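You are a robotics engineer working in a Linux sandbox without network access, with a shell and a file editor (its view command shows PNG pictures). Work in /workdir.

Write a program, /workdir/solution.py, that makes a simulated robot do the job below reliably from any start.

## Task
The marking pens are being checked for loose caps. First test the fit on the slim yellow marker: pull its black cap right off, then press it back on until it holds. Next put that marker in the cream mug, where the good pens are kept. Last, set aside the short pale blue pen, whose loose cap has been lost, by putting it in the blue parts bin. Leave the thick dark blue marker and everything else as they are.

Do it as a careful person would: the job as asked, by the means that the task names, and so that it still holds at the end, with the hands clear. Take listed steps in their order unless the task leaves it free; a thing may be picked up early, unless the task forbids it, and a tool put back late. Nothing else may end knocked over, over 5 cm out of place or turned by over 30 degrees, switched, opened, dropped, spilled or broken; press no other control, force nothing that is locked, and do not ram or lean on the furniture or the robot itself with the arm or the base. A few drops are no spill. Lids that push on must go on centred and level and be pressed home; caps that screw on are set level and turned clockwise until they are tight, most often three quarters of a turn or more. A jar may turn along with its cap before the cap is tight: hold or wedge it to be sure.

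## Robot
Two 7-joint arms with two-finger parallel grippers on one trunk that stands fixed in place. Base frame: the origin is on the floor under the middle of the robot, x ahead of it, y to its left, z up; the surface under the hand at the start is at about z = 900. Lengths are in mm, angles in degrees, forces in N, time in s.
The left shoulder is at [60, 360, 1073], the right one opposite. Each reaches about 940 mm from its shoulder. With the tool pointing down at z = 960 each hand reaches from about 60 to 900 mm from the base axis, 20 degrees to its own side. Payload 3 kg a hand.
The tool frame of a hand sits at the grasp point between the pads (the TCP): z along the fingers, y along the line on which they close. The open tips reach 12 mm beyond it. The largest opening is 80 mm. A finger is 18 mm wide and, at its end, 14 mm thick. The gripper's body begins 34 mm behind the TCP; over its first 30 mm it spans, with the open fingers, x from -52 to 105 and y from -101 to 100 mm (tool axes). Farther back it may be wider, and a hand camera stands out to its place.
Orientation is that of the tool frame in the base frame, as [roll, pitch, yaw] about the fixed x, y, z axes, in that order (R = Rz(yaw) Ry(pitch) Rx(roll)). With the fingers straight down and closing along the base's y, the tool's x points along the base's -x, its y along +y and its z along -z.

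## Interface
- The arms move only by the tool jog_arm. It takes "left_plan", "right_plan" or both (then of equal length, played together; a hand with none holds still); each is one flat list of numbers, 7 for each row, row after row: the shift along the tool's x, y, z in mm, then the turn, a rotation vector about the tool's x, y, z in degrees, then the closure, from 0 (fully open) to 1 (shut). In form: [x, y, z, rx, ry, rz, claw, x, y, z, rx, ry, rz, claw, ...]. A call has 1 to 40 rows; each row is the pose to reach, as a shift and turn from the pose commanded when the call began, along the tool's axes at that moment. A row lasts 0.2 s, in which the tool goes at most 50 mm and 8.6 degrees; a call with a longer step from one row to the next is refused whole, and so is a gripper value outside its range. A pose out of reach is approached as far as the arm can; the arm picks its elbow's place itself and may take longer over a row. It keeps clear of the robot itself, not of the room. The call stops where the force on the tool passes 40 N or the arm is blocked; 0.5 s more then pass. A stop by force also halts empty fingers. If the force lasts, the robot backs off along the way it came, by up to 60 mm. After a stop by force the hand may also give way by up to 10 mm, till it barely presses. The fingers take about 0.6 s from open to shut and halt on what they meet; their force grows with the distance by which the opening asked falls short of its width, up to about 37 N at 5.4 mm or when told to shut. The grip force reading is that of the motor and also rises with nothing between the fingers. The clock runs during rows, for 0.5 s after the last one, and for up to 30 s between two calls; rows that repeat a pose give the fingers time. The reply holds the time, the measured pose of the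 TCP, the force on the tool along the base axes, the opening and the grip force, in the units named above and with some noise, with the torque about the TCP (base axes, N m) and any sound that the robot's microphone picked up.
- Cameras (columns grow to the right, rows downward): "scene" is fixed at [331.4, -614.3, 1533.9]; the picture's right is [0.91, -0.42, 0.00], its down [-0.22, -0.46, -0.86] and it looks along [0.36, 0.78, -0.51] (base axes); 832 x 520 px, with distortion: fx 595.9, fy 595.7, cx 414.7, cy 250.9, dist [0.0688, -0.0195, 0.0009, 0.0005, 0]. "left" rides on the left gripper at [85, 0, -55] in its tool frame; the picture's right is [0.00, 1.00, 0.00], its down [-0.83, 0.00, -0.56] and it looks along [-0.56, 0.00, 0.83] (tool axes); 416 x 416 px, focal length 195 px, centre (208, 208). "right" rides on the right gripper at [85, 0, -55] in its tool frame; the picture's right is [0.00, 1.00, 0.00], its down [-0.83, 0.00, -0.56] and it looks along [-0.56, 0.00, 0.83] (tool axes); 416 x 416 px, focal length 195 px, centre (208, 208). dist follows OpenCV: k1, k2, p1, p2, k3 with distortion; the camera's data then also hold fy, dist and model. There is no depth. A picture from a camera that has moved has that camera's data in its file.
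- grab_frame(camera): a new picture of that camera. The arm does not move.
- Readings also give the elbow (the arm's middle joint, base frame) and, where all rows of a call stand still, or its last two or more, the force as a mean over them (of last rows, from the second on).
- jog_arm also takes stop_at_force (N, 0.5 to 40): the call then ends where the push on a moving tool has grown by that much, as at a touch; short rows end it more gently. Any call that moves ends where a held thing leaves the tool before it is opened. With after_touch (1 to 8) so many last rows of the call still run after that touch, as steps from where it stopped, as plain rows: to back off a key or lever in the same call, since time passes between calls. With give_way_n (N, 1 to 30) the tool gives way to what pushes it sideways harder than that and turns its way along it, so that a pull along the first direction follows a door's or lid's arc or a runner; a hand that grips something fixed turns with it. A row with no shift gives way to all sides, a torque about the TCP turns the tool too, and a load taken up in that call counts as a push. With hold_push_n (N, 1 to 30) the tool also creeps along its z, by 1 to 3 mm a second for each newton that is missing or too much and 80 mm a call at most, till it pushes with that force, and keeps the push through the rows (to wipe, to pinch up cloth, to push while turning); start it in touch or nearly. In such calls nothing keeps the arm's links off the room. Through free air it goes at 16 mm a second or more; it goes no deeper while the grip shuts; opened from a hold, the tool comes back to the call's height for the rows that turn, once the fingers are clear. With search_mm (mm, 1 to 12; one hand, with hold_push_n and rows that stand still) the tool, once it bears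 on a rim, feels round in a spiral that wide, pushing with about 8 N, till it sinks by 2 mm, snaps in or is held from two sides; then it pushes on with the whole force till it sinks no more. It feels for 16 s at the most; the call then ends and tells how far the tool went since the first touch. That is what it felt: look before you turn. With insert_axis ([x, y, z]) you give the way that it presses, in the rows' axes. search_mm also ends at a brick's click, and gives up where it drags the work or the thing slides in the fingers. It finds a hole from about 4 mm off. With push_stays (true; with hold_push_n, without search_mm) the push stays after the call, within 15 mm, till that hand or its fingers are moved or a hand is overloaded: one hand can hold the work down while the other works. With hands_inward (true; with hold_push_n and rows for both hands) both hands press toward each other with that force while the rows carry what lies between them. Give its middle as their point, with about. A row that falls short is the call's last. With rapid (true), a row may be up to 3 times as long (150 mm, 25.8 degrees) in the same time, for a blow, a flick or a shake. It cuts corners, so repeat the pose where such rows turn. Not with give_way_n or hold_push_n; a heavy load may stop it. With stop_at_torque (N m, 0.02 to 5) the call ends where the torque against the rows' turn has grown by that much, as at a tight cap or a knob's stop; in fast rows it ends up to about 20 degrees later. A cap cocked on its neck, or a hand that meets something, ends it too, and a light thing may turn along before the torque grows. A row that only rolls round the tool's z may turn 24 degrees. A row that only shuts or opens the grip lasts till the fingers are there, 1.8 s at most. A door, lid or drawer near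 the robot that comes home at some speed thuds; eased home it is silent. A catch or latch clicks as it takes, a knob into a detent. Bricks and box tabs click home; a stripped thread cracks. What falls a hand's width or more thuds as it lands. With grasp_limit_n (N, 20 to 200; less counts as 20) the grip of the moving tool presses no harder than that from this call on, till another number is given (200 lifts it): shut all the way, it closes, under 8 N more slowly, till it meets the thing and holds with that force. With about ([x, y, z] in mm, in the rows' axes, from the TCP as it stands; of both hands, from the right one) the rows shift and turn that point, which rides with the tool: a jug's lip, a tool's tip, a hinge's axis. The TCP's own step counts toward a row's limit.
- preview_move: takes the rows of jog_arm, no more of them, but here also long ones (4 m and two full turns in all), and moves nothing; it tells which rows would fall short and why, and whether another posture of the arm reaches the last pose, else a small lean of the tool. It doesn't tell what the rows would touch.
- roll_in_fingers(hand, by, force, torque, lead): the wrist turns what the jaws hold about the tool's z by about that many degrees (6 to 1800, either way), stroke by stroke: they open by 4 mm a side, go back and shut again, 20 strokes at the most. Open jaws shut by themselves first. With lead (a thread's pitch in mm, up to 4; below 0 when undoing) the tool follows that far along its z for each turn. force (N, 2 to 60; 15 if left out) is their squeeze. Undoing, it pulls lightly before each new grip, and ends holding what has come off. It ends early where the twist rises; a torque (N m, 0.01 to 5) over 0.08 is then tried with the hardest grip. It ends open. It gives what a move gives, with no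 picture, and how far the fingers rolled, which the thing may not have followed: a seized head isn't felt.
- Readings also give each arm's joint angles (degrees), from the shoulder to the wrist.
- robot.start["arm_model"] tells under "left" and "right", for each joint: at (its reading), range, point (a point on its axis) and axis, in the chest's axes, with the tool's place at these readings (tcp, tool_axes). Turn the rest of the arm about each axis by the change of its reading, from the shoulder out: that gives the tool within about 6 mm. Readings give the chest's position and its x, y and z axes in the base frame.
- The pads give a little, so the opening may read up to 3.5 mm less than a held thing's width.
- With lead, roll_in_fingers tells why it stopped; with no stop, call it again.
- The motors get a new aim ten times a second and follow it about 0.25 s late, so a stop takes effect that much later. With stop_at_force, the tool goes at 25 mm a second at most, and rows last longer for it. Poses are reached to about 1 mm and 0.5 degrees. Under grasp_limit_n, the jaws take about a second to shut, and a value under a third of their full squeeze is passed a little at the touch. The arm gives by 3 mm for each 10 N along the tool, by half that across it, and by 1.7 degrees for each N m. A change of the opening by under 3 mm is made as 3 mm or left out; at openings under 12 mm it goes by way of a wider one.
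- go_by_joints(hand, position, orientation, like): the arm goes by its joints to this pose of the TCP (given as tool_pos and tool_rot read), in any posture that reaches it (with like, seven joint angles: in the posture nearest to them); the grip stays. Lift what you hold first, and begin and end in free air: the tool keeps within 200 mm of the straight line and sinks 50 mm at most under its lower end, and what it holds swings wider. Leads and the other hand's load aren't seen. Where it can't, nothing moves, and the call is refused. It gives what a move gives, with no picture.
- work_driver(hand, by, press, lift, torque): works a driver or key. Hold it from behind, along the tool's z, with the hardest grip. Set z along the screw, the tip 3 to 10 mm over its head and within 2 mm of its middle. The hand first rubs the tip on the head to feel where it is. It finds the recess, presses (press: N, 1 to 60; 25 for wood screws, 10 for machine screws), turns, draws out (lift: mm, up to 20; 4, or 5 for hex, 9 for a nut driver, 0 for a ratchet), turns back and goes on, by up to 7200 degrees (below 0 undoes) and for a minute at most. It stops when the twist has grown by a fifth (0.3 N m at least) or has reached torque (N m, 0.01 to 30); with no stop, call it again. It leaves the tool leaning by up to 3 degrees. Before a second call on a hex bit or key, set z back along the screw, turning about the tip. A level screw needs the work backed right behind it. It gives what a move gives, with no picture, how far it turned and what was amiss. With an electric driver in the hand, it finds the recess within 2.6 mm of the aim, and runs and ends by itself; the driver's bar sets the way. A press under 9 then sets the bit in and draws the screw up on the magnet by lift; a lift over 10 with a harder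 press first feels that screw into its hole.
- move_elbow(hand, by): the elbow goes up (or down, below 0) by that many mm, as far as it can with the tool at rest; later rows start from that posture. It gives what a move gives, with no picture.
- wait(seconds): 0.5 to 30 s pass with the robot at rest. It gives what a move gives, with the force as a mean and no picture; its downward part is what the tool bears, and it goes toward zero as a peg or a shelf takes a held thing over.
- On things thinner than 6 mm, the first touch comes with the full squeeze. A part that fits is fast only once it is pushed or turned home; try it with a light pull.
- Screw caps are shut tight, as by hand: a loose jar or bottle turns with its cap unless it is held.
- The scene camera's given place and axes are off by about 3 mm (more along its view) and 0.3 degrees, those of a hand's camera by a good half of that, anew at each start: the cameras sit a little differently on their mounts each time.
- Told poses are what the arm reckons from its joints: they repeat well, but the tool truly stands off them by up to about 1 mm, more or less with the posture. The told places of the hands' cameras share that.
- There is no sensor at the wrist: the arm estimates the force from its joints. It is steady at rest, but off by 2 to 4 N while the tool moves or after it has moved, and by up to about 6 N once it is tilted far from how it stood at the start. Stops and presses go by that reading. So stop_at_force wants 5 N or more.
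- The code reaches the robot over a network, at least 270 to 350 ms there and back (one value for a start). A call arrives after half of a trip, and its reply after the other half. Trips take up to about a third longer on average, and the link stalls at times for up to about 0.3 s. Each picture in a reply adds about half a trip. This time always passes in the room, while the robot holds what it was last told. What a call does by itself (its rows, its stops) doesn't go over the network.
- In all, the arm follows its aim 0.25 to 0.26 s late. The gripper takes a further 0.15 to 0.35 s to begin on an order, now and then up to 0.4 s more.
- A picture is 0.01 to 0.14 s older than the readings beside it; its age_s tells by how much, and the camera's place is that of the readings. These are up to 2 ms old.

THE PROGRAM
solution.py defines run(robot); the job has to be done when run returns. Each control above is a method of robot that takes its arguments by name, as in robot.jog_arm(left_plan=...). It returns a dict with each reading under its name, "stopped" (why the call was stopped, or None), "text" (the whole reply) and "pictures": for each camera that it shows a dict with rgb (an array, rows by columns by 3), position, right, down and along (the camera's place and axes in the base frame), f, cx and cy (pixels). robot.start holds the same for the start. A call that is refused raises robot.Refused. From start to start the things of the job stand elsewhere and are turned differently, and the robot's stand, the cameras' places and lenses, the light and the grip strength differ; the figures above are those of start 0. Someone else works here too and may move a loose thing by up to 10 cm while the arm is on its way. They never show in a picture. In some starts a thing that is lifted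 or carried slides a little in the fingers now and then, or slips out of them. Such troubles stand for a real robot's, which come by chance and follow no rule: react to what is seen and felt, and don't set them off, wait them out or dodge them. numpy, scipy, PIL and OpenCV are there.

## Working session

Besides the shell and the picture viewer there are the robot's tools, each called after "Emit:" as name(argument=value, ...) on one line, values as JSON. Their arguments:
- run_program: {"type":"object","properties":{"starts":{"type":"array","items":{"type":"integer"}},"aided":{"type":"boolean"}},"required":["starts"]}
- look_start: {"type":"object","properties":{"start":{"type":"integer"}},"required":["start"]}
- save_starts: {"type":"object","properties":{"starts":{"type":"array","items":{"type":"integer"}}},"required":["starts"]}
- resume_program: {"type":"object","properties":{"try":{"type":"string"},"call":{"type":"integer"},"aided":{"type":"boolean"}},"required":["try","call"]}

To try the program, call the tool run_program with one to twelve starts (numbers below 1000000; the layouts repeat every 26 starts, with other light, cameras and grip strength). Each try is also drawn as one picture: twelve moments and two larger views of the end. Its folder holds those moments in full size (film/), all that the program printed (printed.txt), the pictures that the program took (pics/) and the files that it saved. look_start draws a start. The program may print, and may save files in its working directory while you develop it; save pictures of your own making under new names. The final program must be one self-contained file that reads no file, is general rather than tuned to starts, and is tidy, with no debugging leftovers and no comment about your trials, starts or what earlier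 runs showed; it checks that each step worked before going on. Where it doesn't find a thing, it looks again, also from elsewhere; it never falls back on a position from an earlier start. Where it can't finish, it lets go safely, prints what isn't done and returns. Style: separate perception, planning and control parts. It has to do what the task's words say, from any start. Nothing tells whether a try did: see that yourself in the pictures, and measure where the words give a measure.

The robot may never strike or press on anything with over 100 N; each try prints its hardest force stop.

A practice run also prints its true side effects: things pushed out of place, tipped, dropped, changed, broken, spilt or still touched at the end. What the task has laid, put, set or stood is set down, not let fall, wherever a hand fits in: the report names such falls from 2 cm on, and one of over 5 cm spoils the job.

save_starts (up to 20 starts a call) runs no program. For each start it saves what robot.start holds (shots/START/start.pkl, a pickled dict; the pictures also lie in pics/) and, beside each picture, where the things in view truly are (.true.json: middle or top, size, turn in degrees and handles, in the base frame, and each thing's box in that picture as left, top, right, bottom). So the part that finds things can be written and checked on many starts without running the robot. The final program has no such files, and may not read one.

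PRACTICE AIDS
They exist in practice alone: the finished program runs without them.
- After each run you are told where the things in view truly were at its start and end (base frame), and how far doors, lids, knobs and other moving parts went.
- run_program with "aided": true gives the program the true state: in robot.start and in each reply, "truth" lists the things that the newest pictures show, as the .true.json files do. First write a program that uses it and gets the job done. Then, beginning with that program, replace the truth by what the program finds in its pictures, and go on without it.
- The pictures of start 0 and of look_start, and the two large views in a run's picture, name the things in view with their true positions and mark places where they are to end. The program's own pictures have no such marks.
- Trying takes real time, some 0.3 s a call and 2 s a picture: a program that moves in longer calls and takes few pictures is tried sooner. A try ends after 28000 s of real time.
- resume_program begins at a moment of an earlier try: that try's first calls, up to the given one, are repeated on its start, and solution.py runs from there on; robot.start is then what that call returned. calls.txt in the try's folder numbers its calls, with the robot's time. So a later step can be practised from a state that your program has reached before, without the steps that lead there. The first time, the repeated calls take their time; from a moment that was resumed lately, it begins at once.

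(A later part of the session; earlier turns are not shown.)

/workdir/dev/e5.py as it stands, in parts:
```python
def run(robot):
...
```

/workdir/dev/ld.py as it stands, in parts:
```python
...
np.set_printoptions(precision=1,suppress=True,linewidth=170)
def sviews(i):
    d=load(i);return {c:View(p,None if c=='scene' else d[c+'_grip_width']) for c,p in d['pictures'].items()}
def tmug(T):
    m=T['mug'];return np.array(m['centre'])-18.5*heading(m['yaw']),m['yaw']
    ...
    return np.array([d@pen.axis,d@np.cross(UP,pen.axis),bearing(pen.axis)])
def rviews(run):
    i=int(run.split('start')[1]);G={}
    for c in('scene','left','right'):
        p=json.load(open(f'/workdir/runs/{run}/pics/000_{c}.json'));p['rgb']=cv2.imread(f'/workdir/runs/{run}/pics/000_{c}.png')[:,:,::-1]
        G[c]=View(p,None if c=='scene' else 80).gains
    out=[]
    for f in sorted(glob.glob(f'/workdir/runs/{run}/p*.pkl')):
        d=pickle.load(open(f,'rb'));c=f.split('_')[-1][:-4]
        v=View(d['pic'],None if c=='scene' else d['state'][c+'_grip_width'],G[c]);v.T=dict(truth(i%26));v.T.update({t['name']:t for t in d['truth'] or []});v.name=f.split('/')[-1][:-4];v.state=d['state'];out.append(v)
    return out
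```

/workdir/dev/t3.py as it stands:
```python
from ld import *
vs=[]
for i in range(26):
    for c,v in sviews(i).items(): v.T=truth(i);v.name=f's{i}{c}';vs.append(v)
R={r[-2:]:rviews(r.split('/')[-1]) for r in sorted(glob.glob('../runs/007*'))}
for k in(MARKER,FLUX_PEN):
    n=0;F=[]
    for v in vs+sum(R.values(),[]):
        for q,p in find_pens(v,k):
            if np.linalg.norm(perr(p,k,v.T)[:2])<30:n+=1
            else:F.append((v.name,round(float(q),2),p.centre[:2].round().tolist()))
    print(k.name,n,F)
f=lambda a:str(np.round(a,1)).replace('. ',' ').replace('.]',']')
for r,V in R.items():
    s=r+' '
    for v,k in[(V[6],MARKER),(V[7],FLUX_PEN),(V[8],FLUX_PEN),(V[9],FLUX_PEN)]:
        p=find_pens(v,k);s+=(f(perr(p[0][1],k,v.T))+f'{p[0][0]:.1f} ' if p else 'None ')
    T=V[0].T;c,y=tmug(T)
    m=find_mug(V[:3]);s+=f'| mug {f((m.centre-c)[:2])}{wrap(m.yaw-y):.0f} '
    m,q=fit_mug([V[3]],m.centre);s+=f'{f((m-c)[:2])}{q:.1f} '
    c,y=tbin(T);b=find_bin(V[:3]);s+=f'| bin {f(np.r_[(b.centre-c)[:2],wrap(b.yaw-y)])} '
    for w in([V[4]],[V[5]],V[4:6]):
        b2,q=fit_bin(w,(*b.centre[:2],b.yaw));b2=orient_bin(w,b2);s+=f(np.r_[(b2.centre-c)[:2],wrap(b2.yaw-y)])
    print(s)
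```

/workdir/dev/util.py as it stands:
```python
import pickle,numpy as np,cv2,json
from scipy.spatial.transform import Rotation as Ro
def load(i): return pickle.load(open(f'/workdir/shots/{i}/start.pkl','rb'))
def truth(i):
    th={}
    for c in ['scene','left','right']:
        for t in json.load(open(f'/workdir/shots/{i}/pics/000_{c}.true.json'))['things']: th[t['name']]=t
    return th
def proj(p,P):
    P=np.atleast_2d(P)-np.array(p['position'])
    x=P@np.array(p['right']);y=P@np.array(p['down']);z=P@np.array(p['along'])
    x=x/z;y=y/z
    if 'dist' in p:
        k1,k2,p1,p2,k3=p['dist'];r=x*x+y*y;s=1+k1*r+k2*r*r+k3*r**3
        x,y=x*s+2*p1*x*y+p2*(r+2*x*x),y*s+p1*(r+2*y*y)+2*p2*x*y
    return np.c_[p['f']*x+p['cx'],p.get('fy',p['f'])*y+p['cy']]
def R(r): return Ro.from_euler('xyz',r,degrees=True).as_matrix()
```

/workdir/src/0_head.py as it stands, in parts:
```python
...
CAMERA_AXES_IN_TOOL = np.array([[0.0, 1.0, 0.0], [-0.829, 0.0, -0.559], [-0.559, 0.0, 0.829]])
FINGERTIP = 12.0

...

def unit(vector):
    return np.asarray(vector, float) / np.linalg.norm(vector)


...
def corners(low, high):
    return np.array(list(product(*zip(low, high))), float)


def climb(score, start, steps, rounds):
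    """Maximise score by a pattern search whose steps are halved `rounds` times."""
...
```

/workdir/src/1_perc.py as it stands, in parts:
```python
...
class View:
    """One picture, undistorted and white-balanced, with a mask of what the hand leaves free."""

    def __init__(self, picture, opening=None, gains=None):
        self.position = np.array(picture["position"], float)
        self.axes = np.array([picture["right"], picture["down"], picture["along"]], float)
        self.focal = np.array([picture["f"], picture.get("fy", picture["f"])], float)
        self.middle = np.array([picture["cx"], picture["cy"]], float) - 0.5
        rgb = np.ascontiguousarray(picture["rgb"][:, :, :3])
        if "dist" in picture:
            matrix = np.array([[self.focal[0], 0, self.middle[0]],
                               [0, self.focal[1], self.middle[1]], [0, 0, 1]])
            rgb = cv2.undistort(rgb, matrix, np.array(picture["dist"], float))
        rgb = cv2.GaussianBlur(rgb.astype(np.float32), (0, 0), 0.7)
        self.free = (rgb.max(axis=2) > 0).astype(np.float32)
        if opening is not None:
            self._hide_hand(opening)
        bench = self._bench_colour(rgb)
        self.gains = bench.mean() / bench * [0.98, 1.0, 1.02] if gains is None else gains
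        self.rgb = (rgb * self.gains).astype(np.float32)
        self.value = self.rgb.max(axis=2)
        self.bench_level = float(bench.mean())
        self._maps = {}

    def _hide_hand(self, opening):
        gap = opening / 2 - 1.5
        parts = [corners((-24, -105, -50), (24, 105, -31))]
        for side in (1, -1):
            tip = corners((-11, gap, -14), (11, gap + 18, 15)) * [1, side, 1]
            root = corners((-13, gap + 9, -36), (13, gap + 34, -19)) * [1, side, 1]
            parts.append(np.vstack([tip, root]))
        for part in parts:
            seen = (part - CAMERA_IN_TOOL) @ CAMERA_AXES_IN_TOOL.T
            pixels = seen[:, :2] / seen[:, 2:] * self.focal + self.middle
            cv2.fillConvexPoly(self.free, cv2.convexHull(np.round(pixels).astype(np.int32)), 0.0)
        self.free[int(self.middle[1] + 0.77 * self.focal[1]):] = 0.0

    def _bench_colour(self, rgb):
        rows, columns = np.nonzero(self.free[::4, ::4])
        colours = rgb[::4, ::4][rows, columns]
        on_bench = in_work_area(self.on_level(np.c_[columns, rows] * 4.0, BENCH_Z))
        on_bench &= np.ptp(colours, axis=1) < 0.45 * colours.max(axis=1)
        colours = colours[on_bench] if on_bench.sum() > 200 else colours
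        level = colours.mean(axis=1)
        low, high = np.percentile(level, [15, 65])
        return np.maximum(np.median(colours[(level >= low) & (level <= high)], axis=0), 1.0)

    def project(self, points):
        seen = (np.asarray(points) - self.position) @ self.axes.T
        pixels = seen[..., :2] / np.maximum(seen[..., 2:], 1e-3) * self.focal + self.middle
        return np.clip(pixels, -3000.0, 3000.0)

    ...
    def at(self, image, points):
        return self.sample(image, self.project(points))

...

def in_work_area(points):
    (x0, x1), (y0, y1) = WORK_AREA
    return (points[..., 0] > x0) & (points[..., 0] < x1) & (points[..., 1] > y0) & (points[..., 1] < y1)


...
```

View /workdir/dev/z.png

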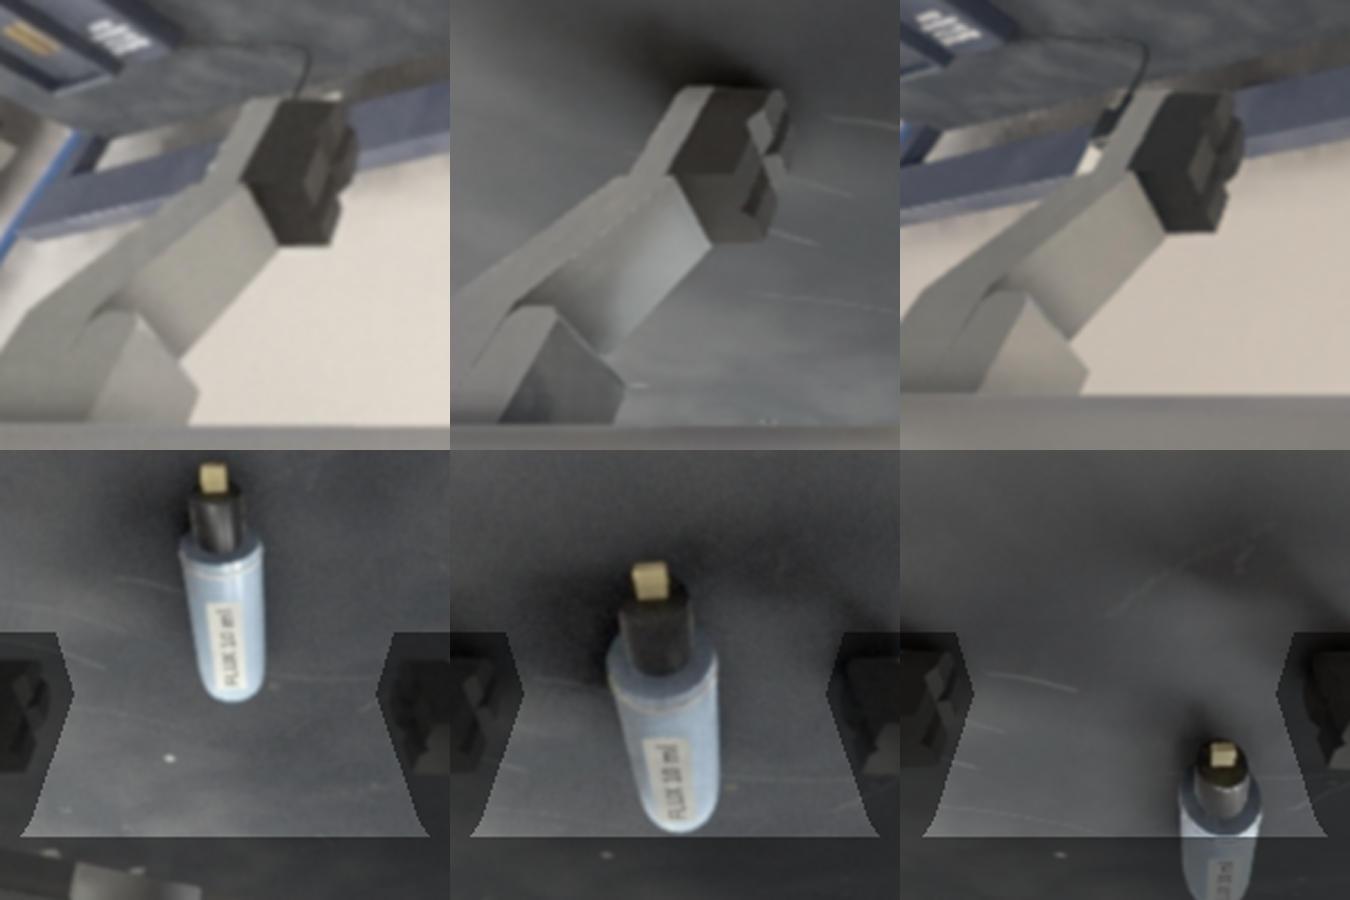

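```bash
cd /workdir/dev; python3 - <<'E'
s=open('../src/1_perc.py').read()
s=s.replace('''    def __init__(self, picture, opening=None, gains=None):
        self.position = np.array(picture["position"], float)
        self.axes = np.array([picture["right"], picture["down"], picture["along"]], float)
''','''    def __init__(self, picture, hand=None, gains=None, mount_error=(0.0, 0.0, 0.0)):
        self.axes = np.array([picture["right"], picture["down"], picture["along"]], float)
        self.position = np.array(picture["position"], float) + np.asarray(mount_error) @ self.axes
        self.hand = hand
''')
s=s.replace('''        if opening is not None:
            self._hide_hand(opening)''','''        if hand is not None:
            self._hide_hand()''')
a=s.index('    def _hide_hand');b=s.index('    def _bench_colour')
s=s[:a]+'''    def _hide_hand(self):
        gap = self.hand.opening / 2 - 1.5
        parts = [corners((-30, -150, -50), (22, 150, -32))]
        for side in (1, -1):
            tip = corners((-11, gap, -14), (11, gap + 18, 15)) * [1, side, 1]
            root = corners((-13, gap + 9, -36), (13, gap + 34, -19)) * [1, side, 1]
            parts.append(np.vstack([tip, root]))
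        for part in parts:
            pixels = np.round(self.project(self.hand.to_base(part))).astype(np.int32)
            cv2.fillConvexPoly(self.free, cv2.convexHull(pixels), 0.0)
        self.free[max(pixels[:, 1].max(), 0):] = 0.0

'''+s[b:]
s=s.replace('''def in_work_area(points):''','''def find_mount_error(view):
    """How far a hand camera is off its told place, along its own axes, from its own two pads."""
    x, y, z = PAD_CORNER
    reach = np.linspace(2.0, 15.0, 10)[:, None]
    edges = [([x, y, z] + reach * [0, 0, 1], np.array([0.0, 0.8, 0.0])),
             ([x, y, z] + reach * [-1, 0, 0], np.array([0.0, 0.6, -0.6]))]
    pad, finger = (np.vstack([(line + sign * across + [0, view.hand.opening / 2, 0]) * [1, side, 1]
                              for line, across in edges for side in (1, -1)]) for sign in (-1, 1))
    pad, finger = view.hand.to_base(pad), view.hand.to_base(finger)
    shade = np.log(view.value + 25.0)

    def score(error):
        shift = np.asarray(error) @ view.axes
        return float((view.at(shade, finger - shift) - view.at(shade, pad - shift)).mean())
    start = max(product(np.arange(-6.0, 6.1, 1.5), repeat=3), key=score)
    error, contrast = climb(score, start, [0.75] * 3, 4)
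    return error if contrast > 0.2 else np.zeros(3)


def in_work_area(points):''')
open('../src/1_perc.py','w').write(s)
s=open('../src/0_head.py').read()
a=s.index('CAMERA_IN_TOOL');b=s.index('FINGERTIP')
s=s[:a]+'PAD_CORNER = (9.0, 8.0, -8.0)  # where a pad meets its finger; y counts from the pad\'s face\n'+s[b:]
s=s.replace('''def unit(vector):''','''class Hand(namedtuple("Hand", "position rotation opening")):
    def to_base(self, points):
        return self.position + np.asarray(points, float) @ self.rotation.T


def unit(vector):''')
open('../src/0_head.py','w').write(s)
E
python3 - <<'E'
s=open('/workdir/dev/ld.py').read()
a=s.index('def sviews');b=s.index('def tmug');c=s.index('def rviews')
s=s[:a]+'''def hand(st,c): return None if c=='scene' else Hand(np.array(st[c+'_tool_pos']),Rotation.from_euler('xyz',st[c+'_tool_rot'],degrees=True).as_matrix(),st[c+'_grip_width'])
def calib(d):
    C={}
    for c,p in d['pictures'].items():
        v=View(p,hand(d,c));C[c]=(v.gains,np.zeros(3) if c=='scene' else find_mount_error(v))
    return C
def sviews(i):
    d=load(i);C=calib(d);return {c:View(p,hand(d,c),*C[c]) for c,p in d['pictures'].items()}
'''+s[b:c]+'''def rviews(run):
    i=int(run.split('start')[1]);out=[]
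    f=f'/workdir/runs/{run}/start.pkl'
    C=calib(pickle.load(open(f,'rb')) if glob.glob(f) else load(i))
    for f in sorted(glob.glob(f'/workdir/runs/{run}/p*.pkl')):
        d=pickle.load(open(f,'rb'));c=f.split('_')[-1][:-4]
        v=View(d['pic'],hand(d['state'],c),*C[c]);v.T=dict(truth(i%26));v.T.update({t['name']:t for t in d['truth'] or []});v.name=f.split('/')[-1][:-4];v.state=d['state'];out.append(v)
    return out
'''
open('/workdir/dev/ld.py','w').write(s)
E
cat > t5.py <<'E'
from ld import *
E=[];M=[]
for i in range(26):
    d=load(i)
    for c in('left','right'):
        v=View(d['pictures'][c],hand(d,c));E.append(find_mount_error(v));M.append(np.r_[(v.position-v.hand.position)@v.hand.rotation,v.focal[0],v.axes[2]@v.hand.rotation*100])
E=np.array(E);print(E.mean(0).round(2),E.std(0),abs(E).max(0),(abs(E).sum(1)==0).sum());print(np.min(M,0),np.max(M,0))
E
python3 t5.py; python3 t3.py | tail -10
```

```text
[-0.   2.8 -0.4] [1.3 1.2 2.1] [3.7 5.1 4.6] 0
[ 83.5  -1.5 -56.  195.3 -56.5  -0.2  82.5] [ 86.6   1.4 -54.8 195.3 -56.1   0.2  82.8]
10 [-9.8 -0  25.1]0.9 [-7.5 -0.3 33.7]1.0 [-20.3   1.6  33.1]0.7 [-21.6   1.8  33.4]0.5 | mug [ 1.4 -4.4]-1 [-0.8  0.1]0.5 | bin [ 4.2 -4.6 -0.1] [ 2.5 -0.1 -0.1][ 2.5 -0.1 -0.5][ 2.5 -0.1 -0.1]
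11 [-11.2   2   24.6]0.8 [-8.2  1.8 33.6]1.0 [-23.6  -0.2  33.2]0.7 [-24.3  -0.5  33 ]0.5 | mug [-7.8  3.7]-5 [3.5 1.4]0.5 | bin [ 3.9 -1.4  0 ] [ 2.2 -1.4  0 ][2.2 0.9 0.4][ 2.2 -0.8  0.4]
13 [-11.8   1.1  25.6]0.7 [-8.5 -0  33.5]0.9 [-19.6  -2.1  33.2]0.7 [-26   -2.2  33.3]0.5 | mug [-1.4 -2.3]4 [0.8 1.6]0.5 | bin [ 1.9 -4.3 -1.9] [ 4.7 -5.4 -0.4][ 3  -2.1  0.4][ 3.6 -3.8 -0.4]
15 [-10.9  -0.3  24.8]0.8 [-8.5 -0.2 33.8]0.9 [-16.9   1.1  33 ]0.7 [-24.7   1.2  33.1]0.5 | mug [-5.9 -4.3]-4 [ 2.5 -4.3]0.5 | bin [-6.3 -0.6 -3.1] [ 3.2 -1.8 -0.1][ 2.7 -1.2 -0.1][ 3.2 -1.2 -0.1]
17 [-10.3  -0.4  25.3]0.8 [-7  -1.1 33.5]1.0 [-14.2   1.6  33.4]0.6 [  22.2   -1.7 -147.6]0.4 | mug [-1.5 -1 ]-69 [4.1 1.8]0.4 | bin [ 4.2 -0.4  0.9] [ 4.2 -1.6  0.1][ 7.6 -0.4  0.1][ 5.3 -1   0.5]
t2 [-11.3  -0.1  24.9]0.8 [-9.1 -0.2 33.7]0.9 [-18.5  -3   32.8]0.7 [-25.1  -2.9  33.4]0.5 | mug [ 4.4 -3.4]0 [3.2 1.1]0.5 | bin [ 2.7 -2.1  0.8] [ 3.2 -2.1  0.4][ 2.1 -1.6  0.4][ 2.7 -2.1  0.4]
20 [-11.2  -0.7  25.2]0.8 [-7.7 -0.5 34 ]0.9 [-16    0.2  33.1]0.7 [-25.6   0.3  33.7]0.5 | mug [-0.9  0.1]1 [-0.9  0.1]0.5 | bin [-6.6  2.4 -0.5] [ 2.4 -0.9 -0.1][ 1.9 -2.6  0.6][ 2.4 -1.5 -0.1]
21 [-10.2   0.2  24.6]0.8 [-7.8 -0.1 33.8]1.0 [-20.6   2.5  33.8]0.7 [-25.6   2.7  33.8]0.5 | mug [2.8 8.9]4 [5.1 2.1]0.5 | bin [ 4.8  4.6 -0.9] [ 3.7  2.4 -0.5][ 5.4  2.9 -0.1][ 4.2  2.4 -0.1]
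t8 [-11.6   0.1  23.9]0.8 [-9   0.3 33.1]1.0 [-22   -0.4  32.8]0.6 [-27.3  -0.4  33.2]0.5 | mug [7.5 2.6]3 [ 1.3 -1.9]0.5 | bin [ 5.6 -3.9  0 ] [2.8 1.8 1.1][ 2.2 -2.8  0 ][ 2.8 -0.5 -0.4]
t9 [-11.2   1   24 ]0.8 [-8.2  0.6 33.2]1.0 [-28.3  -2.7  33.8]0.5 None | mug [0.9 0.4]-1 [ 1.4 -3 ]0.5 | bin [4.9 2.8 3 ] [ 3.2 -0.1  0.8][ 3.2  0.5 -0.4][ 3.2 -0.1  0.4]
```

```bash
cd /workdir && ls && ls dev src runs && cat src/0_head.py
```

```text
dev
pics
runs
shots
solution.py
src
start0
dev:
base.py
bin1.py
col.py
dbg.py
e1.py
e2.py
e3.py
e4.py
e5.py
hand.py
hand2.py
ld.py
m0.png
m1.png
m2.png
m3.png
mont.py
o1.txt
o2.txt
opt.py
opt2.py
t1.py
t2.py
t3.py
t4.py
t5.py
tr.py
util.py
z.png

runs:
003_start0
004_start0
005_start0
006_start0
007_start10
007_start11
007_start13
007_start15
007_start17
007_start2
007_start20
007_start21
007_start8
007_start9

src:
0_head.py
1_perc.py
"""Test the yellow marker's cap, stand the marker in the mug, put the pale pen in the bin.

The right hand takes each pen off the bench and the left hand takes it over by one end, so
that it can be lowered end first onto the floor of the mug or the bin.

Parts: known shapes, geometry, perception, planning, control, and the job itself.
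Lengths are in mm, angles in degrees and forces in N.
"""
from collections import namedtuple
from itertools import product

import cv2
import numpy as np
from scipy.ndimage import maximum_filter
from scipy.spatial.transform import Rotation

# ======================================================================================
# Known shapes
# ======================================================================================

BENCH_Z = 900.0
WORK_AREA = ((380.0, 1060.0), (-520.0, 620.0))
SHOULDER = {"left": np.array([60.0, 360.0, 1073.0]), "right": np.array([60.0, -360.0, 1073.0])}
PAD_CORNER = (9.0, 8.0, -8.0)  # where a pad meets its finger; y counts from the pad's face
FINGERTIP = 12.0

# A pen is described by its coloured barrel; `head` is the length of the cap or the bare nib
# in front of it, and `grip` the range of openings at which the fingers hold the barrel.
PenKind = namedtuple("PenKind", "name colour radius barrel head grip")
MARKER = PenKind("yellow marker", "yellow", 8.5, 63.0, 32.0, (13.5, 20.5))
FLUX_PEN = PenKind("pale blue pen", "pale", 10.5, 56.0, 21.0, (18.5, 25.5))

MUG_RADIUS, MUG_RIM_Z, MUG_FLOOR_Z = 39.0, 995.0, 907.5
BIN_HALF_LENGTH, BIN_HALF_WIDTH = 117.5, 75.0
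BIN_RIM_Z, BIN_LIP_Z, BIN_FLOOR_Z = 1025.0, 975.0, 903.5

# centre: middle of the barrel; axis: from the tail to the cap or nib.
Pen = namedtuple("Pen", "centre axis")
# centre: on the bench; yaw: toward the mug's handle, or from the bin's low front to its back.
Vessel = namedtuple("Vessel", "centre yaw")

# ======================================================================================
# Geometry
# ======================================================================================

UP = np.array([0.0, 0.0, 1.0])


class Hand(namedtuple("Hand", "position rotation opening")):
    def to_base(self, points):
        return self.position + np.asarray(points, float) @ self.rotation.T


def unit(vector):
    return np.asarray(vector, float) / np.linalg.norm(vector)


def wrap(angle):
    return (angle + 180.0) % 360.0 - 180.0


def heading(angle):
    return np.array([np.cos(np.radians(angle)), np.sin(np.radians(angle)), 0.0])


def bearing(vector):
    return float(np.degrees(np.arctan2(vector[1], vector[0])))


def turn(axis, angle):
    return Rotation.from_euler(axis, angle, degrees=True).as_matrix()


def ramp(value, low, high):
    return np.clip((value - low) / (high - low), 0.0, 1.0)


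def circle(radius, z, count=24):
    angles = np.linspace(0.0, 2 * np.pi, count, endpoint=False)
    return np.c_[radius * np.cos(angles), radius * np.sin(angles), np.full(count, z)]


def corners(low, high):
    return np.array(list(product(*zip(low, high))), float)


def climb(score, start, steps, rounds):
    """Maximise score by a pattern search whose steps are halved `rounds` times."""
    best, steps = np.array(start, float), np.array(steps, float)
    top = score(best)
    for _ in range(rounds):
        for _ in range(12):
            before = top
            for shift in np.vstack([np.diag(steps), -np.diag(steps)]):
                value = score(best + shift)
                if value > top:
                    best, top = best + shift, value
            if top == before:
                break
        steps = steps / 2
    return best, top
```

```bash
cd /workdir && cat src/1_perc.py
```

```text
# ======================================================================================
# Perception
# ======================================================================================

class View:
    """One picture, undistorted and white-balanced, with a mask of what the hand leaves free."""

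    def __init__(self, picture, hand=None, gains=None, mount_error=(0.0, 0.0, 0.0)):
        self.axes = np.array([picture["right"], picture["down"], picture["along"]], float)
        self.position = np.array(picture["position"], float) + np.asarray(mount_error) @ self.axes
        self.hand = hand
        self.focal = np.array([picture["f"], picture.get("fy", picture["f"])], float)
        self.middle = np.array([picture["cx"], picture["cy"]], float) - 0.5
        rgb = np.ascontiguousarray(picture["rgb"][:, :, :3])
        if "dist" in picture:
            matrix = np.array([[self.focal[0], 0, self.middle[0]],
                               [0, self.focal[1], self.middle[1]], [0, 0, 1]])
            rgb = cv2.undistort(rgb, matrix, np.array(picture["dist"], float))
        rgb = cv2.GaussianBlur(rgb.astype(np.float32), (0, 0), 0.7)
        self.free = (rgb.max(axis=2) > 0).astype(np.float32)
        if hand is not None:
            self._hide_hand()
        bench = self._bench_colour(rgb)
        self.gains = bench.mean() / bench * [0.98, 1.0, 1.02] if gains is None else gains
        self.rgb = (rgb * self.gains).astype(np.float32)
        self.value = self.rgb.max(axis=2)
        self.bench_level = float(bench.mean())
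        self._maps = {}

    def _hide_hand(self):
        gap = self.hand.opening / 2 - 1.5
        parts = [corners((-30, -150, -50), (22, 150, -32))]
        for side in (1, -1):
            tip = corners((-11, gap, -14), (11, gap + 18, 15)) * [1, side, 1]
            root = corners((-13, gap + 9, -36), (13, gap + 34, -19)) * [1, side, 1]
            parts.append(np.vstack([tip, root]))
        for part in parts:
            pixels = np.round(self.project(self.hand.to_base(part))).astype(np.int32)
            cv2.fillConvexPoly(self.free, cv2.convexHull(pixels), 0.0)
        self.free[max(pixels[:, 1].max(), 0):] = 0.0

    def _bench_colour(self, rgb):
        rows, columns = np.nonzero(self.free[::4, ::4])
        colours = rgb[::4, ::4][rows, columns]
        on_bench = in_work_area(self.on_level(np.c_[columns, rows] * 4.0, BENCH_Z))
        on_bench &= np.ptp(colours, axis=1) < 0.45 * colours.max(axis=1)
        colours = colours[on_bench] if on_bench.sum() > 200 else colours
        level = colours.mean(axis=1)
        low, high = np.percentile(level, [15, 65])
        return np.maximum(np.median(colours[(level >= low) & (level <= high)], axis=0), 1.0)

    def project(self, points):
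        seen = (np.asarray(points) - self.position) @ self.axes.T
        pixels = seen[..., :2] / np.maximum(seen[..., 2:], 1e-3) * self.focal + self.middle
        return np.clip(pixels, -3000.0, 3000.0)

    def on_level(self, pixels, z):
        rays = np.c_[(pixels - self.middle) / self.focal, np.ones(len(pixels))] @ self.axes
        return self.position + rays * ((z - self.position[2]) / np.minimum(rays[:, 2:], -1e-3))

    @staticmethod
    def sample(image, pixels):
        grid = np.ascontiguousarray(pixels, np.float32).reshape(-1, 1, 2)
        values = np.concatenate([cv2.remap(image, grid[i:i + 30000], None, cv2.INTER_LINEAR)
                                 for i in range(0, len(grid), 30000)])
        return values.reshape(pixels.shape[:-1] + image.shape[2:])

    def at(self, image, points):
        return self.sample(image, self.project(points))

    def likeness(self, colour):
        """How well each pixel fits the named colour, from 0 to 1."""
        if colour not in self._maps:
            self._maps[colour] = self._rate(colour).astype(np.float32)
        return self._maps[colour]

    def _rate(self, colour):
        red, green, blue = np.moveaxis(self.rgb / (self.value[..., None] + 4.0), 2, 0)
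        level = self.value / self.bench_level
        if colour == "yellow":
            strength = (np.minimum(red, green) - blue) * self.value
            return ramp(strength, 12, 75) * ramp(green - red, -0.2, -0.1) * ramp(green - red, 0.3, 0.2) \
                * ramp(np.minimum(red, green) - blue, 0.15, 0.3)
        if colour == "pale":
            return ramp(level, 1.3, 2.3) * ramp(red - blue, 0.25, 0.12)
        if colour == "green":
            return ramp(green - red, 0.12, 0.22) * ramp(green - blue, 0.08, 0.16) * ramp(level, 0.5, 0.8)
        if colour == "blue":
            return ramp(blue - red, 0.28, 0.5) * ramp(green - red, 0.02, 0.1)
        return ramp(red - blue, 0.05, 0.15) * ramp(red - blue, 0.56, 0.44) \
            * ramp(red - green, 0.17, 0.11) * ramp(level, 0.8, 1.3)

    def outline_contrast(self, colour, points, reach=1.5):
        """Colour just inside the points' convex outline less that just outside, and the share seen."""
        hull = cv2.convexHull(self.project(points).astype(np.float32))[:, 0]
        ring = np.vstack([hull, hull[:1]])
        run = np.r_[0.0, np.cumsum(np.linalg.norm(np.diff(ring, axis=0), axis=1))]
        if len(hull) < 3 or run[-1] < 8:
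            return 0.0, 0.0
        stations = (np.arange(120) + 0.5) * run[-1] / 120
        side = np.minimum(np.searchsorted(run, stations) - 1, len(hull) - 1)
        along = np.diff(ring, axis=0)[side] / np.maximum(np.diff(run)[side, None], 1e-6)
        edge = ring[side] + along * (stations - run[side])[:, None]
        outward = along[:, ::-1] * [1, -1]
        pixels = edge + np.array([-1, -0.4, 0.4, 1])[:, None, None] * reach * outward
        seen = self.sample(self.free, pixels).min(axis=0)
        contrast = np.array([0.5, 0.5, -0.5, -0.5]) @ self.sample(self.likeness(colour), pixels)
        return float((contrast * seen).mean()), float(seen.mean())


def find_mount_error(view):
    """How far a hand camera is off its told place, along its own axes, from its own two pads."""
    x, y, z = PAD_CORNER
    reach = np.linspace(2.0, 15.0, 10)[:, None]
    edges = [([x, y, z] + reach * [0, 0, 1], np.array([0.0, 0.8, 0.0])),
             ([x, y, z] + reach * [-1, 0, 0], np.array([0.0, 0.6, -0.6]))]
    pad, finger = (np.vstack([(line + sign * across + [0, view.hand.opening / 2, 0]) * [1, side, 1]
                              for line, across in edges for side in (1, -1)]) for sign in (-1, 1))
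    pad, finger = view.hand.to_base(pad), view.hand.to_base(finger)
    shade = np.log(view.value + 25.0)

    def score(error):
        shift = np.asarray(error) @ view.axes
        return float((view.at(shade, finger - shift) - view.at(shade, pad - shift)).mean())
    start = max(product(np.arange(-6.0, 6.1, 1.5), repeat=3), key=score)
    error, contrast = climb(score, start, [0.75] * 3, 4)
    return error if contrast > 0.2 else np.zeros(3)


def in_work_area(points):
    (x0, x1), (y0, y1) = WORK_AREA
    return (points[..., 0] > x0) & (points[..., 0] < x1) & (points[..., 1] > y0) & (points[..., 1] < y1)


def fit_outline(views, colour, shape, start, steps, reaches=(6.0, 3.0, 1.5)):
    """Move shape(parameters) until its outline lies on the colour's edge in all views.

    Returns the parameters and the mean contrast along the visible outline."""
    best, steps = np.array(start, float), np.array(steps, float)
    for reach in reaches:
        def score(parameters):
            points = shape(parameters)
            return sum(view.outline_contrast(colour, points, reach)[0] for view in views)
        best, _ = climb(score, best, steps * reach, 3)
    contrast, seen = np.sum([view.outline_contrast(colour, shape(best), 3.0) for view in views], axis=0)
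    return best, contrast / max(seen, 0.7)


# ---- pens ----

def barrel_points(kind, pen, tapered=True):
    half, radius = kind.barrel / 2, kind.radius
    tail = radius - (3.0 if tapered else 1.0)
    rings = np.vstack([circle(tail, -half), circle(radius, 6 - half), circle(radius, half)])
    side = unit(np.cross(pen.axis, [0.3, 0.2, 1.0]))
    return pen.centre + rings @ np.array([side, np.cross(pen.axis, side), pen.axis])


def lying_pen(kind, parameters):
    return Pen(np.array([parameters[0], parameters[1], BENCH_Z + kind.radius]), heading(parameters[2]))


def fit_lying_pen(view, kind, pen, tapered=True, reaches=(3.0, 1.5)):
    pixel = np.linalg.norm(pen.centre - view.position) / view.focal[0]
    best, quality = fit_outline([view], kind.colour,
                                lambda p: barrel_points(kind, lying_pen(kind, p), tapered),
                                [pen.centre[0], pen.centre[1], bearing(pen.axis)],
                                [0.6 * pixel, 0.6 * pixel, 1.2 * pixel], reaches)
    return lying_pen(kind, best), quality


def head_evidence(view, kind, pen):
    """How much the strip ahead of the barrel, where the cap or nib is, differs from the bench."""
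    across = np.cross(UP, pen.axis)
    stations = pen.centre + np.outer(kind.barrel / 2 + np.linspace(4, kind.head - 2, 14), pen.axis)
    strip = stations[:, None] + np.outer(np.linspace(-0.45, 0.45, 5) * kind.radius, across)
    beside = stations[:, None] + np.outer([-22, -18, -15, 15, 18, 22], across)
    bench = np.median(view.at(view.value, beside)) + 5.0
    difference = np.log((view.at(view.value, strip) + 5.0) / bench)
    return float((np.minimum(np.abs(difference), 0.7) * view.at(view.free, strip)).mean())


def colour_match(view, kind, pen):
    """From 0 to 1; low for look-alikes such as a sponge's side, a display, a label or a lilac cap."""
    grid = np.array(list(product(np.linspace(-1, 1, 15), np.linspace(-1, 1, 7))))
    axes = np.array([pen.axis, np.cross(UP, pen.axis)])
    around = pen.centre + (grid * [0.5 * kind.barrel + 14, kind.radius + 10]) @ axes
    if kind.colour == "yellow":
        return float(ramp(view.at(view.likeness("green"), around).mean(), 0.1, 0.03))
    body = pen.centre + (grid * [0.45 * kind.barrel, 0.7 * kind.radius]) @ axes
    red, green, blue = view.at(view.rgb, body).mean(axis=0)
    bluish = (2 * blue - red - green) / blue
    tip = pen.centre + np.outer(kind.barrel / 2 + np.linspace(0.55, 1.1, 8) * kind.head, pen.axis)
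    tip_colours = view.at(view.rgb, tip)
    brass = (tip_colours[:, 0] - tip_colours[:, 2]).max() / view.bench_level
    return float(max(ramp(bluish, -0.05, 0.05), ramp(brass, 0.15, 0.4) * ramp(bluish, -0.14, -0.08))
                 * ramp(bluish, 0.45, 0.3) * ramp(view.at(view.likeness("blue"), around).mean(), 0.14, 0.06))


def find_pens(view, kind):
    """Pens of this kind that lie on the bench, as (quality, pen), the best first."""
    mask = ((view.likeness(kind.colour) > 0.5) & (view.free > 0.5)).astype(np.uint8)
    mask = cv2.morphologyEx(mask, cv2.MORPH_CLOSE, np.ones((5, 5), np.uint8))
    found = []
    for contour in cv2.findContours(mask, cv2.RETR_EXTERNAL, cv2.CHAIN_APPROX_NONE)[0]:
        if len(contour) < 14:
            continue
        outline = view.on_level(contour[:, 0].astype(float), BENCH_Z + kind.radius)
        middle, size, angle = cv2.minAreaRect(outline[:, :2].astype(np.float32))
        if not (in_work_area(np.array(middle)) and 0.7 < max(size) / kind.barrel < 1.6
                and 0.8 < min(size) / kind.radius < 3.8):
            continue
        guess = lying_pen(kind, [*middle, angle if size[0] > size[1] else angle + 90])
        pen, _ = fit_lying_pen(view, kind, guess, tapered=False)
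        reverse = Pen(pen.centre, -pen.axis)
        if head_evidence(view, kind, reverse) > head_evidence(view, kind, pen):
            pen = reverse
        pen, quality = fit_lying_pen(view, kind, pen, reaches=(1.5,))
        quality *= colour_match(view, kind, pen)
        if quality > 0.35:
            found.append((quality, pen))
    return sorted(found, key=lambda item: -item[0])


def locate_pen(views, kind):
    """Places of the pen that the views suggest, ordered by how well all of them agree."""
    sightings = [item for view in views for item in find_pens(view, kind)]

    def support(item):
        return item[0] + sum(quality for quality, other in sightings
                             if np.linalg.norm(other.centre - item[1].centre) < 15)
    places = []
    for _, pen in sorted(sightings, key=support, reverse=True):
        if all(np.linalg.norm(pen.centre - other.centre) > 25 for other in places):
            places.append(pen)
    return places


# ---- mug and bin ----

MUG_SHAPE = np.vstack([circle(MUG_RADIUS, MUG_RIM_Z, 36), circle(MUG_RADIUS - 1.5, BENCH_Z + 8, 36),
                       circle(MUG_RADIUS - 5, BENCH_Z, 36)])
MUG_HANDLE = np.array([[52, 0, 979], [62, 0, 976], [69, 0, 967], [72, 0, 955], [69, 0, 943],
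                       [62, 0, 934], [52, 0, 929]], float)
BIN_SHAPE = np.vstack([corners((-half_length + cut, -half_width + 4 - cut, z), (half_length - cut, half_width - 4 + cut, z))
                       for half_length, half_width, z in ((BIN_HALF_LENGTH, BIN_HALF_WIDTH, BIN_RIM_Z),
                                                          (BIN_HALF_LENGTH - 4, BIN_HALF_WIDTH - 4, BENCH_Z))
                       for cut in (0, 4)])


def placed(points, vessel):
    return points @ turn("z", vessel.yaw).T + [vessel.centre[0], vessel.centre[1], 0.0]


def vessel_at(x, y, yaw=0.0):
    return Vessel(np.array([x, y, BENCH_Z]), float(yaw))


def filled_places(views, colour, radius, top, count):
    """Places on the bench where an upright cylinder would have this colour in most views."""
    x, y = np.meshgrid(np.arange(*WORK_AREA[0], 10.0), np.arange(*WORK_AREA[1], 10.0), indexing="ij")
    inside = np.vstack([circle(radius, z, 7) for z in np.linspace(BENCH_Z + 12, top - 8, 3)])
    points = np.stack([x, y, 0 * x], axis=-1)[:, :, None] + inside
    votes = np.zeros(x.shape)
    for view in views:
        seen = view.at(view.free, points)
        filled = (view.at(view.likeness(colour), points) * seen + 0.35 * (1 - seen)).mean(axis=2)
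        votes += np.log(filled + 0.08)
    peaks = np.argwhere(votes == maximum_filter(votes, 7))
    peaks = sorted(map(tuple, peaks), key=lambda peak: -votes[peak])[:count]
    return [(x[peak], y[peak]) for peak in peaks]


def handle_yaw(views, centre):
    def evidence(yaw):
        total = 0.0
        for view in views:
            body = cv2.convexHull(view.project(placed(MUG_SHAPE, Vessel(centre, 0))).astype(np.float32))
            pixels = view.project(placed(MUG_HANDLE, Vessel(centre, yaw)))
            clear = [cv2.pointPolygonTest(body, (float(u), float(v)), True) < -1.5 for u, v in pixels]
            match = view.sample(view.likeness("cream"), pixels) * \
                ramp(view.sample(view.value, pixels) / view.bench_level, 1.3, 1.9)
            total += ((match - 0.5) * view.sample(view.free, pixels) * clear).sum()
        return total
    return float(max(np.arange(-180, 180, 4.0), key=evidence))


def fit_mug(views, centre, reaches=(6.0, 3.0, 1.5)):
    best, quality = fit_outline(views, "cream", lambda p: MUG_SHAPE + [p[0], p[1], 0.0],
                                centre[:2], [1.5, 1.5], reaches)
    return np.array([best[0], best[1], BENCH_Z]), quality


def find_mug(views):
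    fits = [fit_mug(views, place) for place in filled_places(views, "cream", 28, MUG_RIM_Z, 6)]
    centre, quality = max(fits, key=lambda fit: fit[1])
    return Vessel(centre, handle_yaw(views, centre)) if quality > 0.3 else None


def bin_faces():
    length, width = BIN_HALF_LENGTH - 2, BIN_HALF_WIDTH - 2
    return [corners((-length, side, BENCH_Z), (length, side, BIN_RIM_Z)) for side in (-width, width)] + [
        corners((length, -width, BENCH_Z), (length, width, BIN_RIM_Z)),
        corners((-length, -width, BENCH_Z), (-length, width, BIN_LIP_Z)),
        corners((-length, -width, BENCH_Z), (length, width, BENCH_Z))]


def front_evidence(view, vessel):
    """How well the picture agrees with this end being the low, labelled front."""
    def paint(image, points, value):
        pixels = np.round(view.project(placed(points, vessel))).astype(np.int32)
        cv2.fillConvexPoly(image, cv2.convexHull(pixels), value)
    gaps = np.zeros(view.free.shape, np.float32)
    paint(gaps, BIN_SHAPE, 1.0)
    gaps = cv2.erode(gaps, np.ones((5, 5), np.uint8))
    for face in bin_faces():
        paint(gaps, face, 0.0)
    if (view.position - vessel.centre) @ heading(vessel.yaw) < -BIN_HALF_LENGTH:
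        paint(gaps, corners((-116, -45, 938), (-116, 45, 962)), 1.0)
    return float((gaps * view.free * (0.5 - view.likeness("blue"))).sum())


def fit_bin(views, start, reaches=(6.0, 3.0, 1.5)):
    best, quality = fit_outline(views, "blue", lambda p: placed(BIN_SHAPE, vessel_at(*p)),
                                start, [1.5, 1.5, 1.0], reaches)
    return vessel_at(*best), quality


def orient_bin(views, vessel):
    return max((vessel, Vessel(vessel.centre, wrap(vessel.yaw + 180))),
               key=lambda option: sum(front_evidence(view, option) for view in views))


def find_bin(views):
    fits = [fit_bin(views, (x, y, yaw), (14.0, 6.0))
            for x, y in filled_places(views, "blue", 55, BIN_RIM_Z, 2) for yaw in (0, 45, 90, 135)]
    vessel, _ = max(fits, key=lambda fit: fit[1])
    vessel, quality = fit_bin(views, (*vessel.centre[:2], vessel.yaw))
    return orient_bin(views, vessel) if quality > 0.3 else None
```

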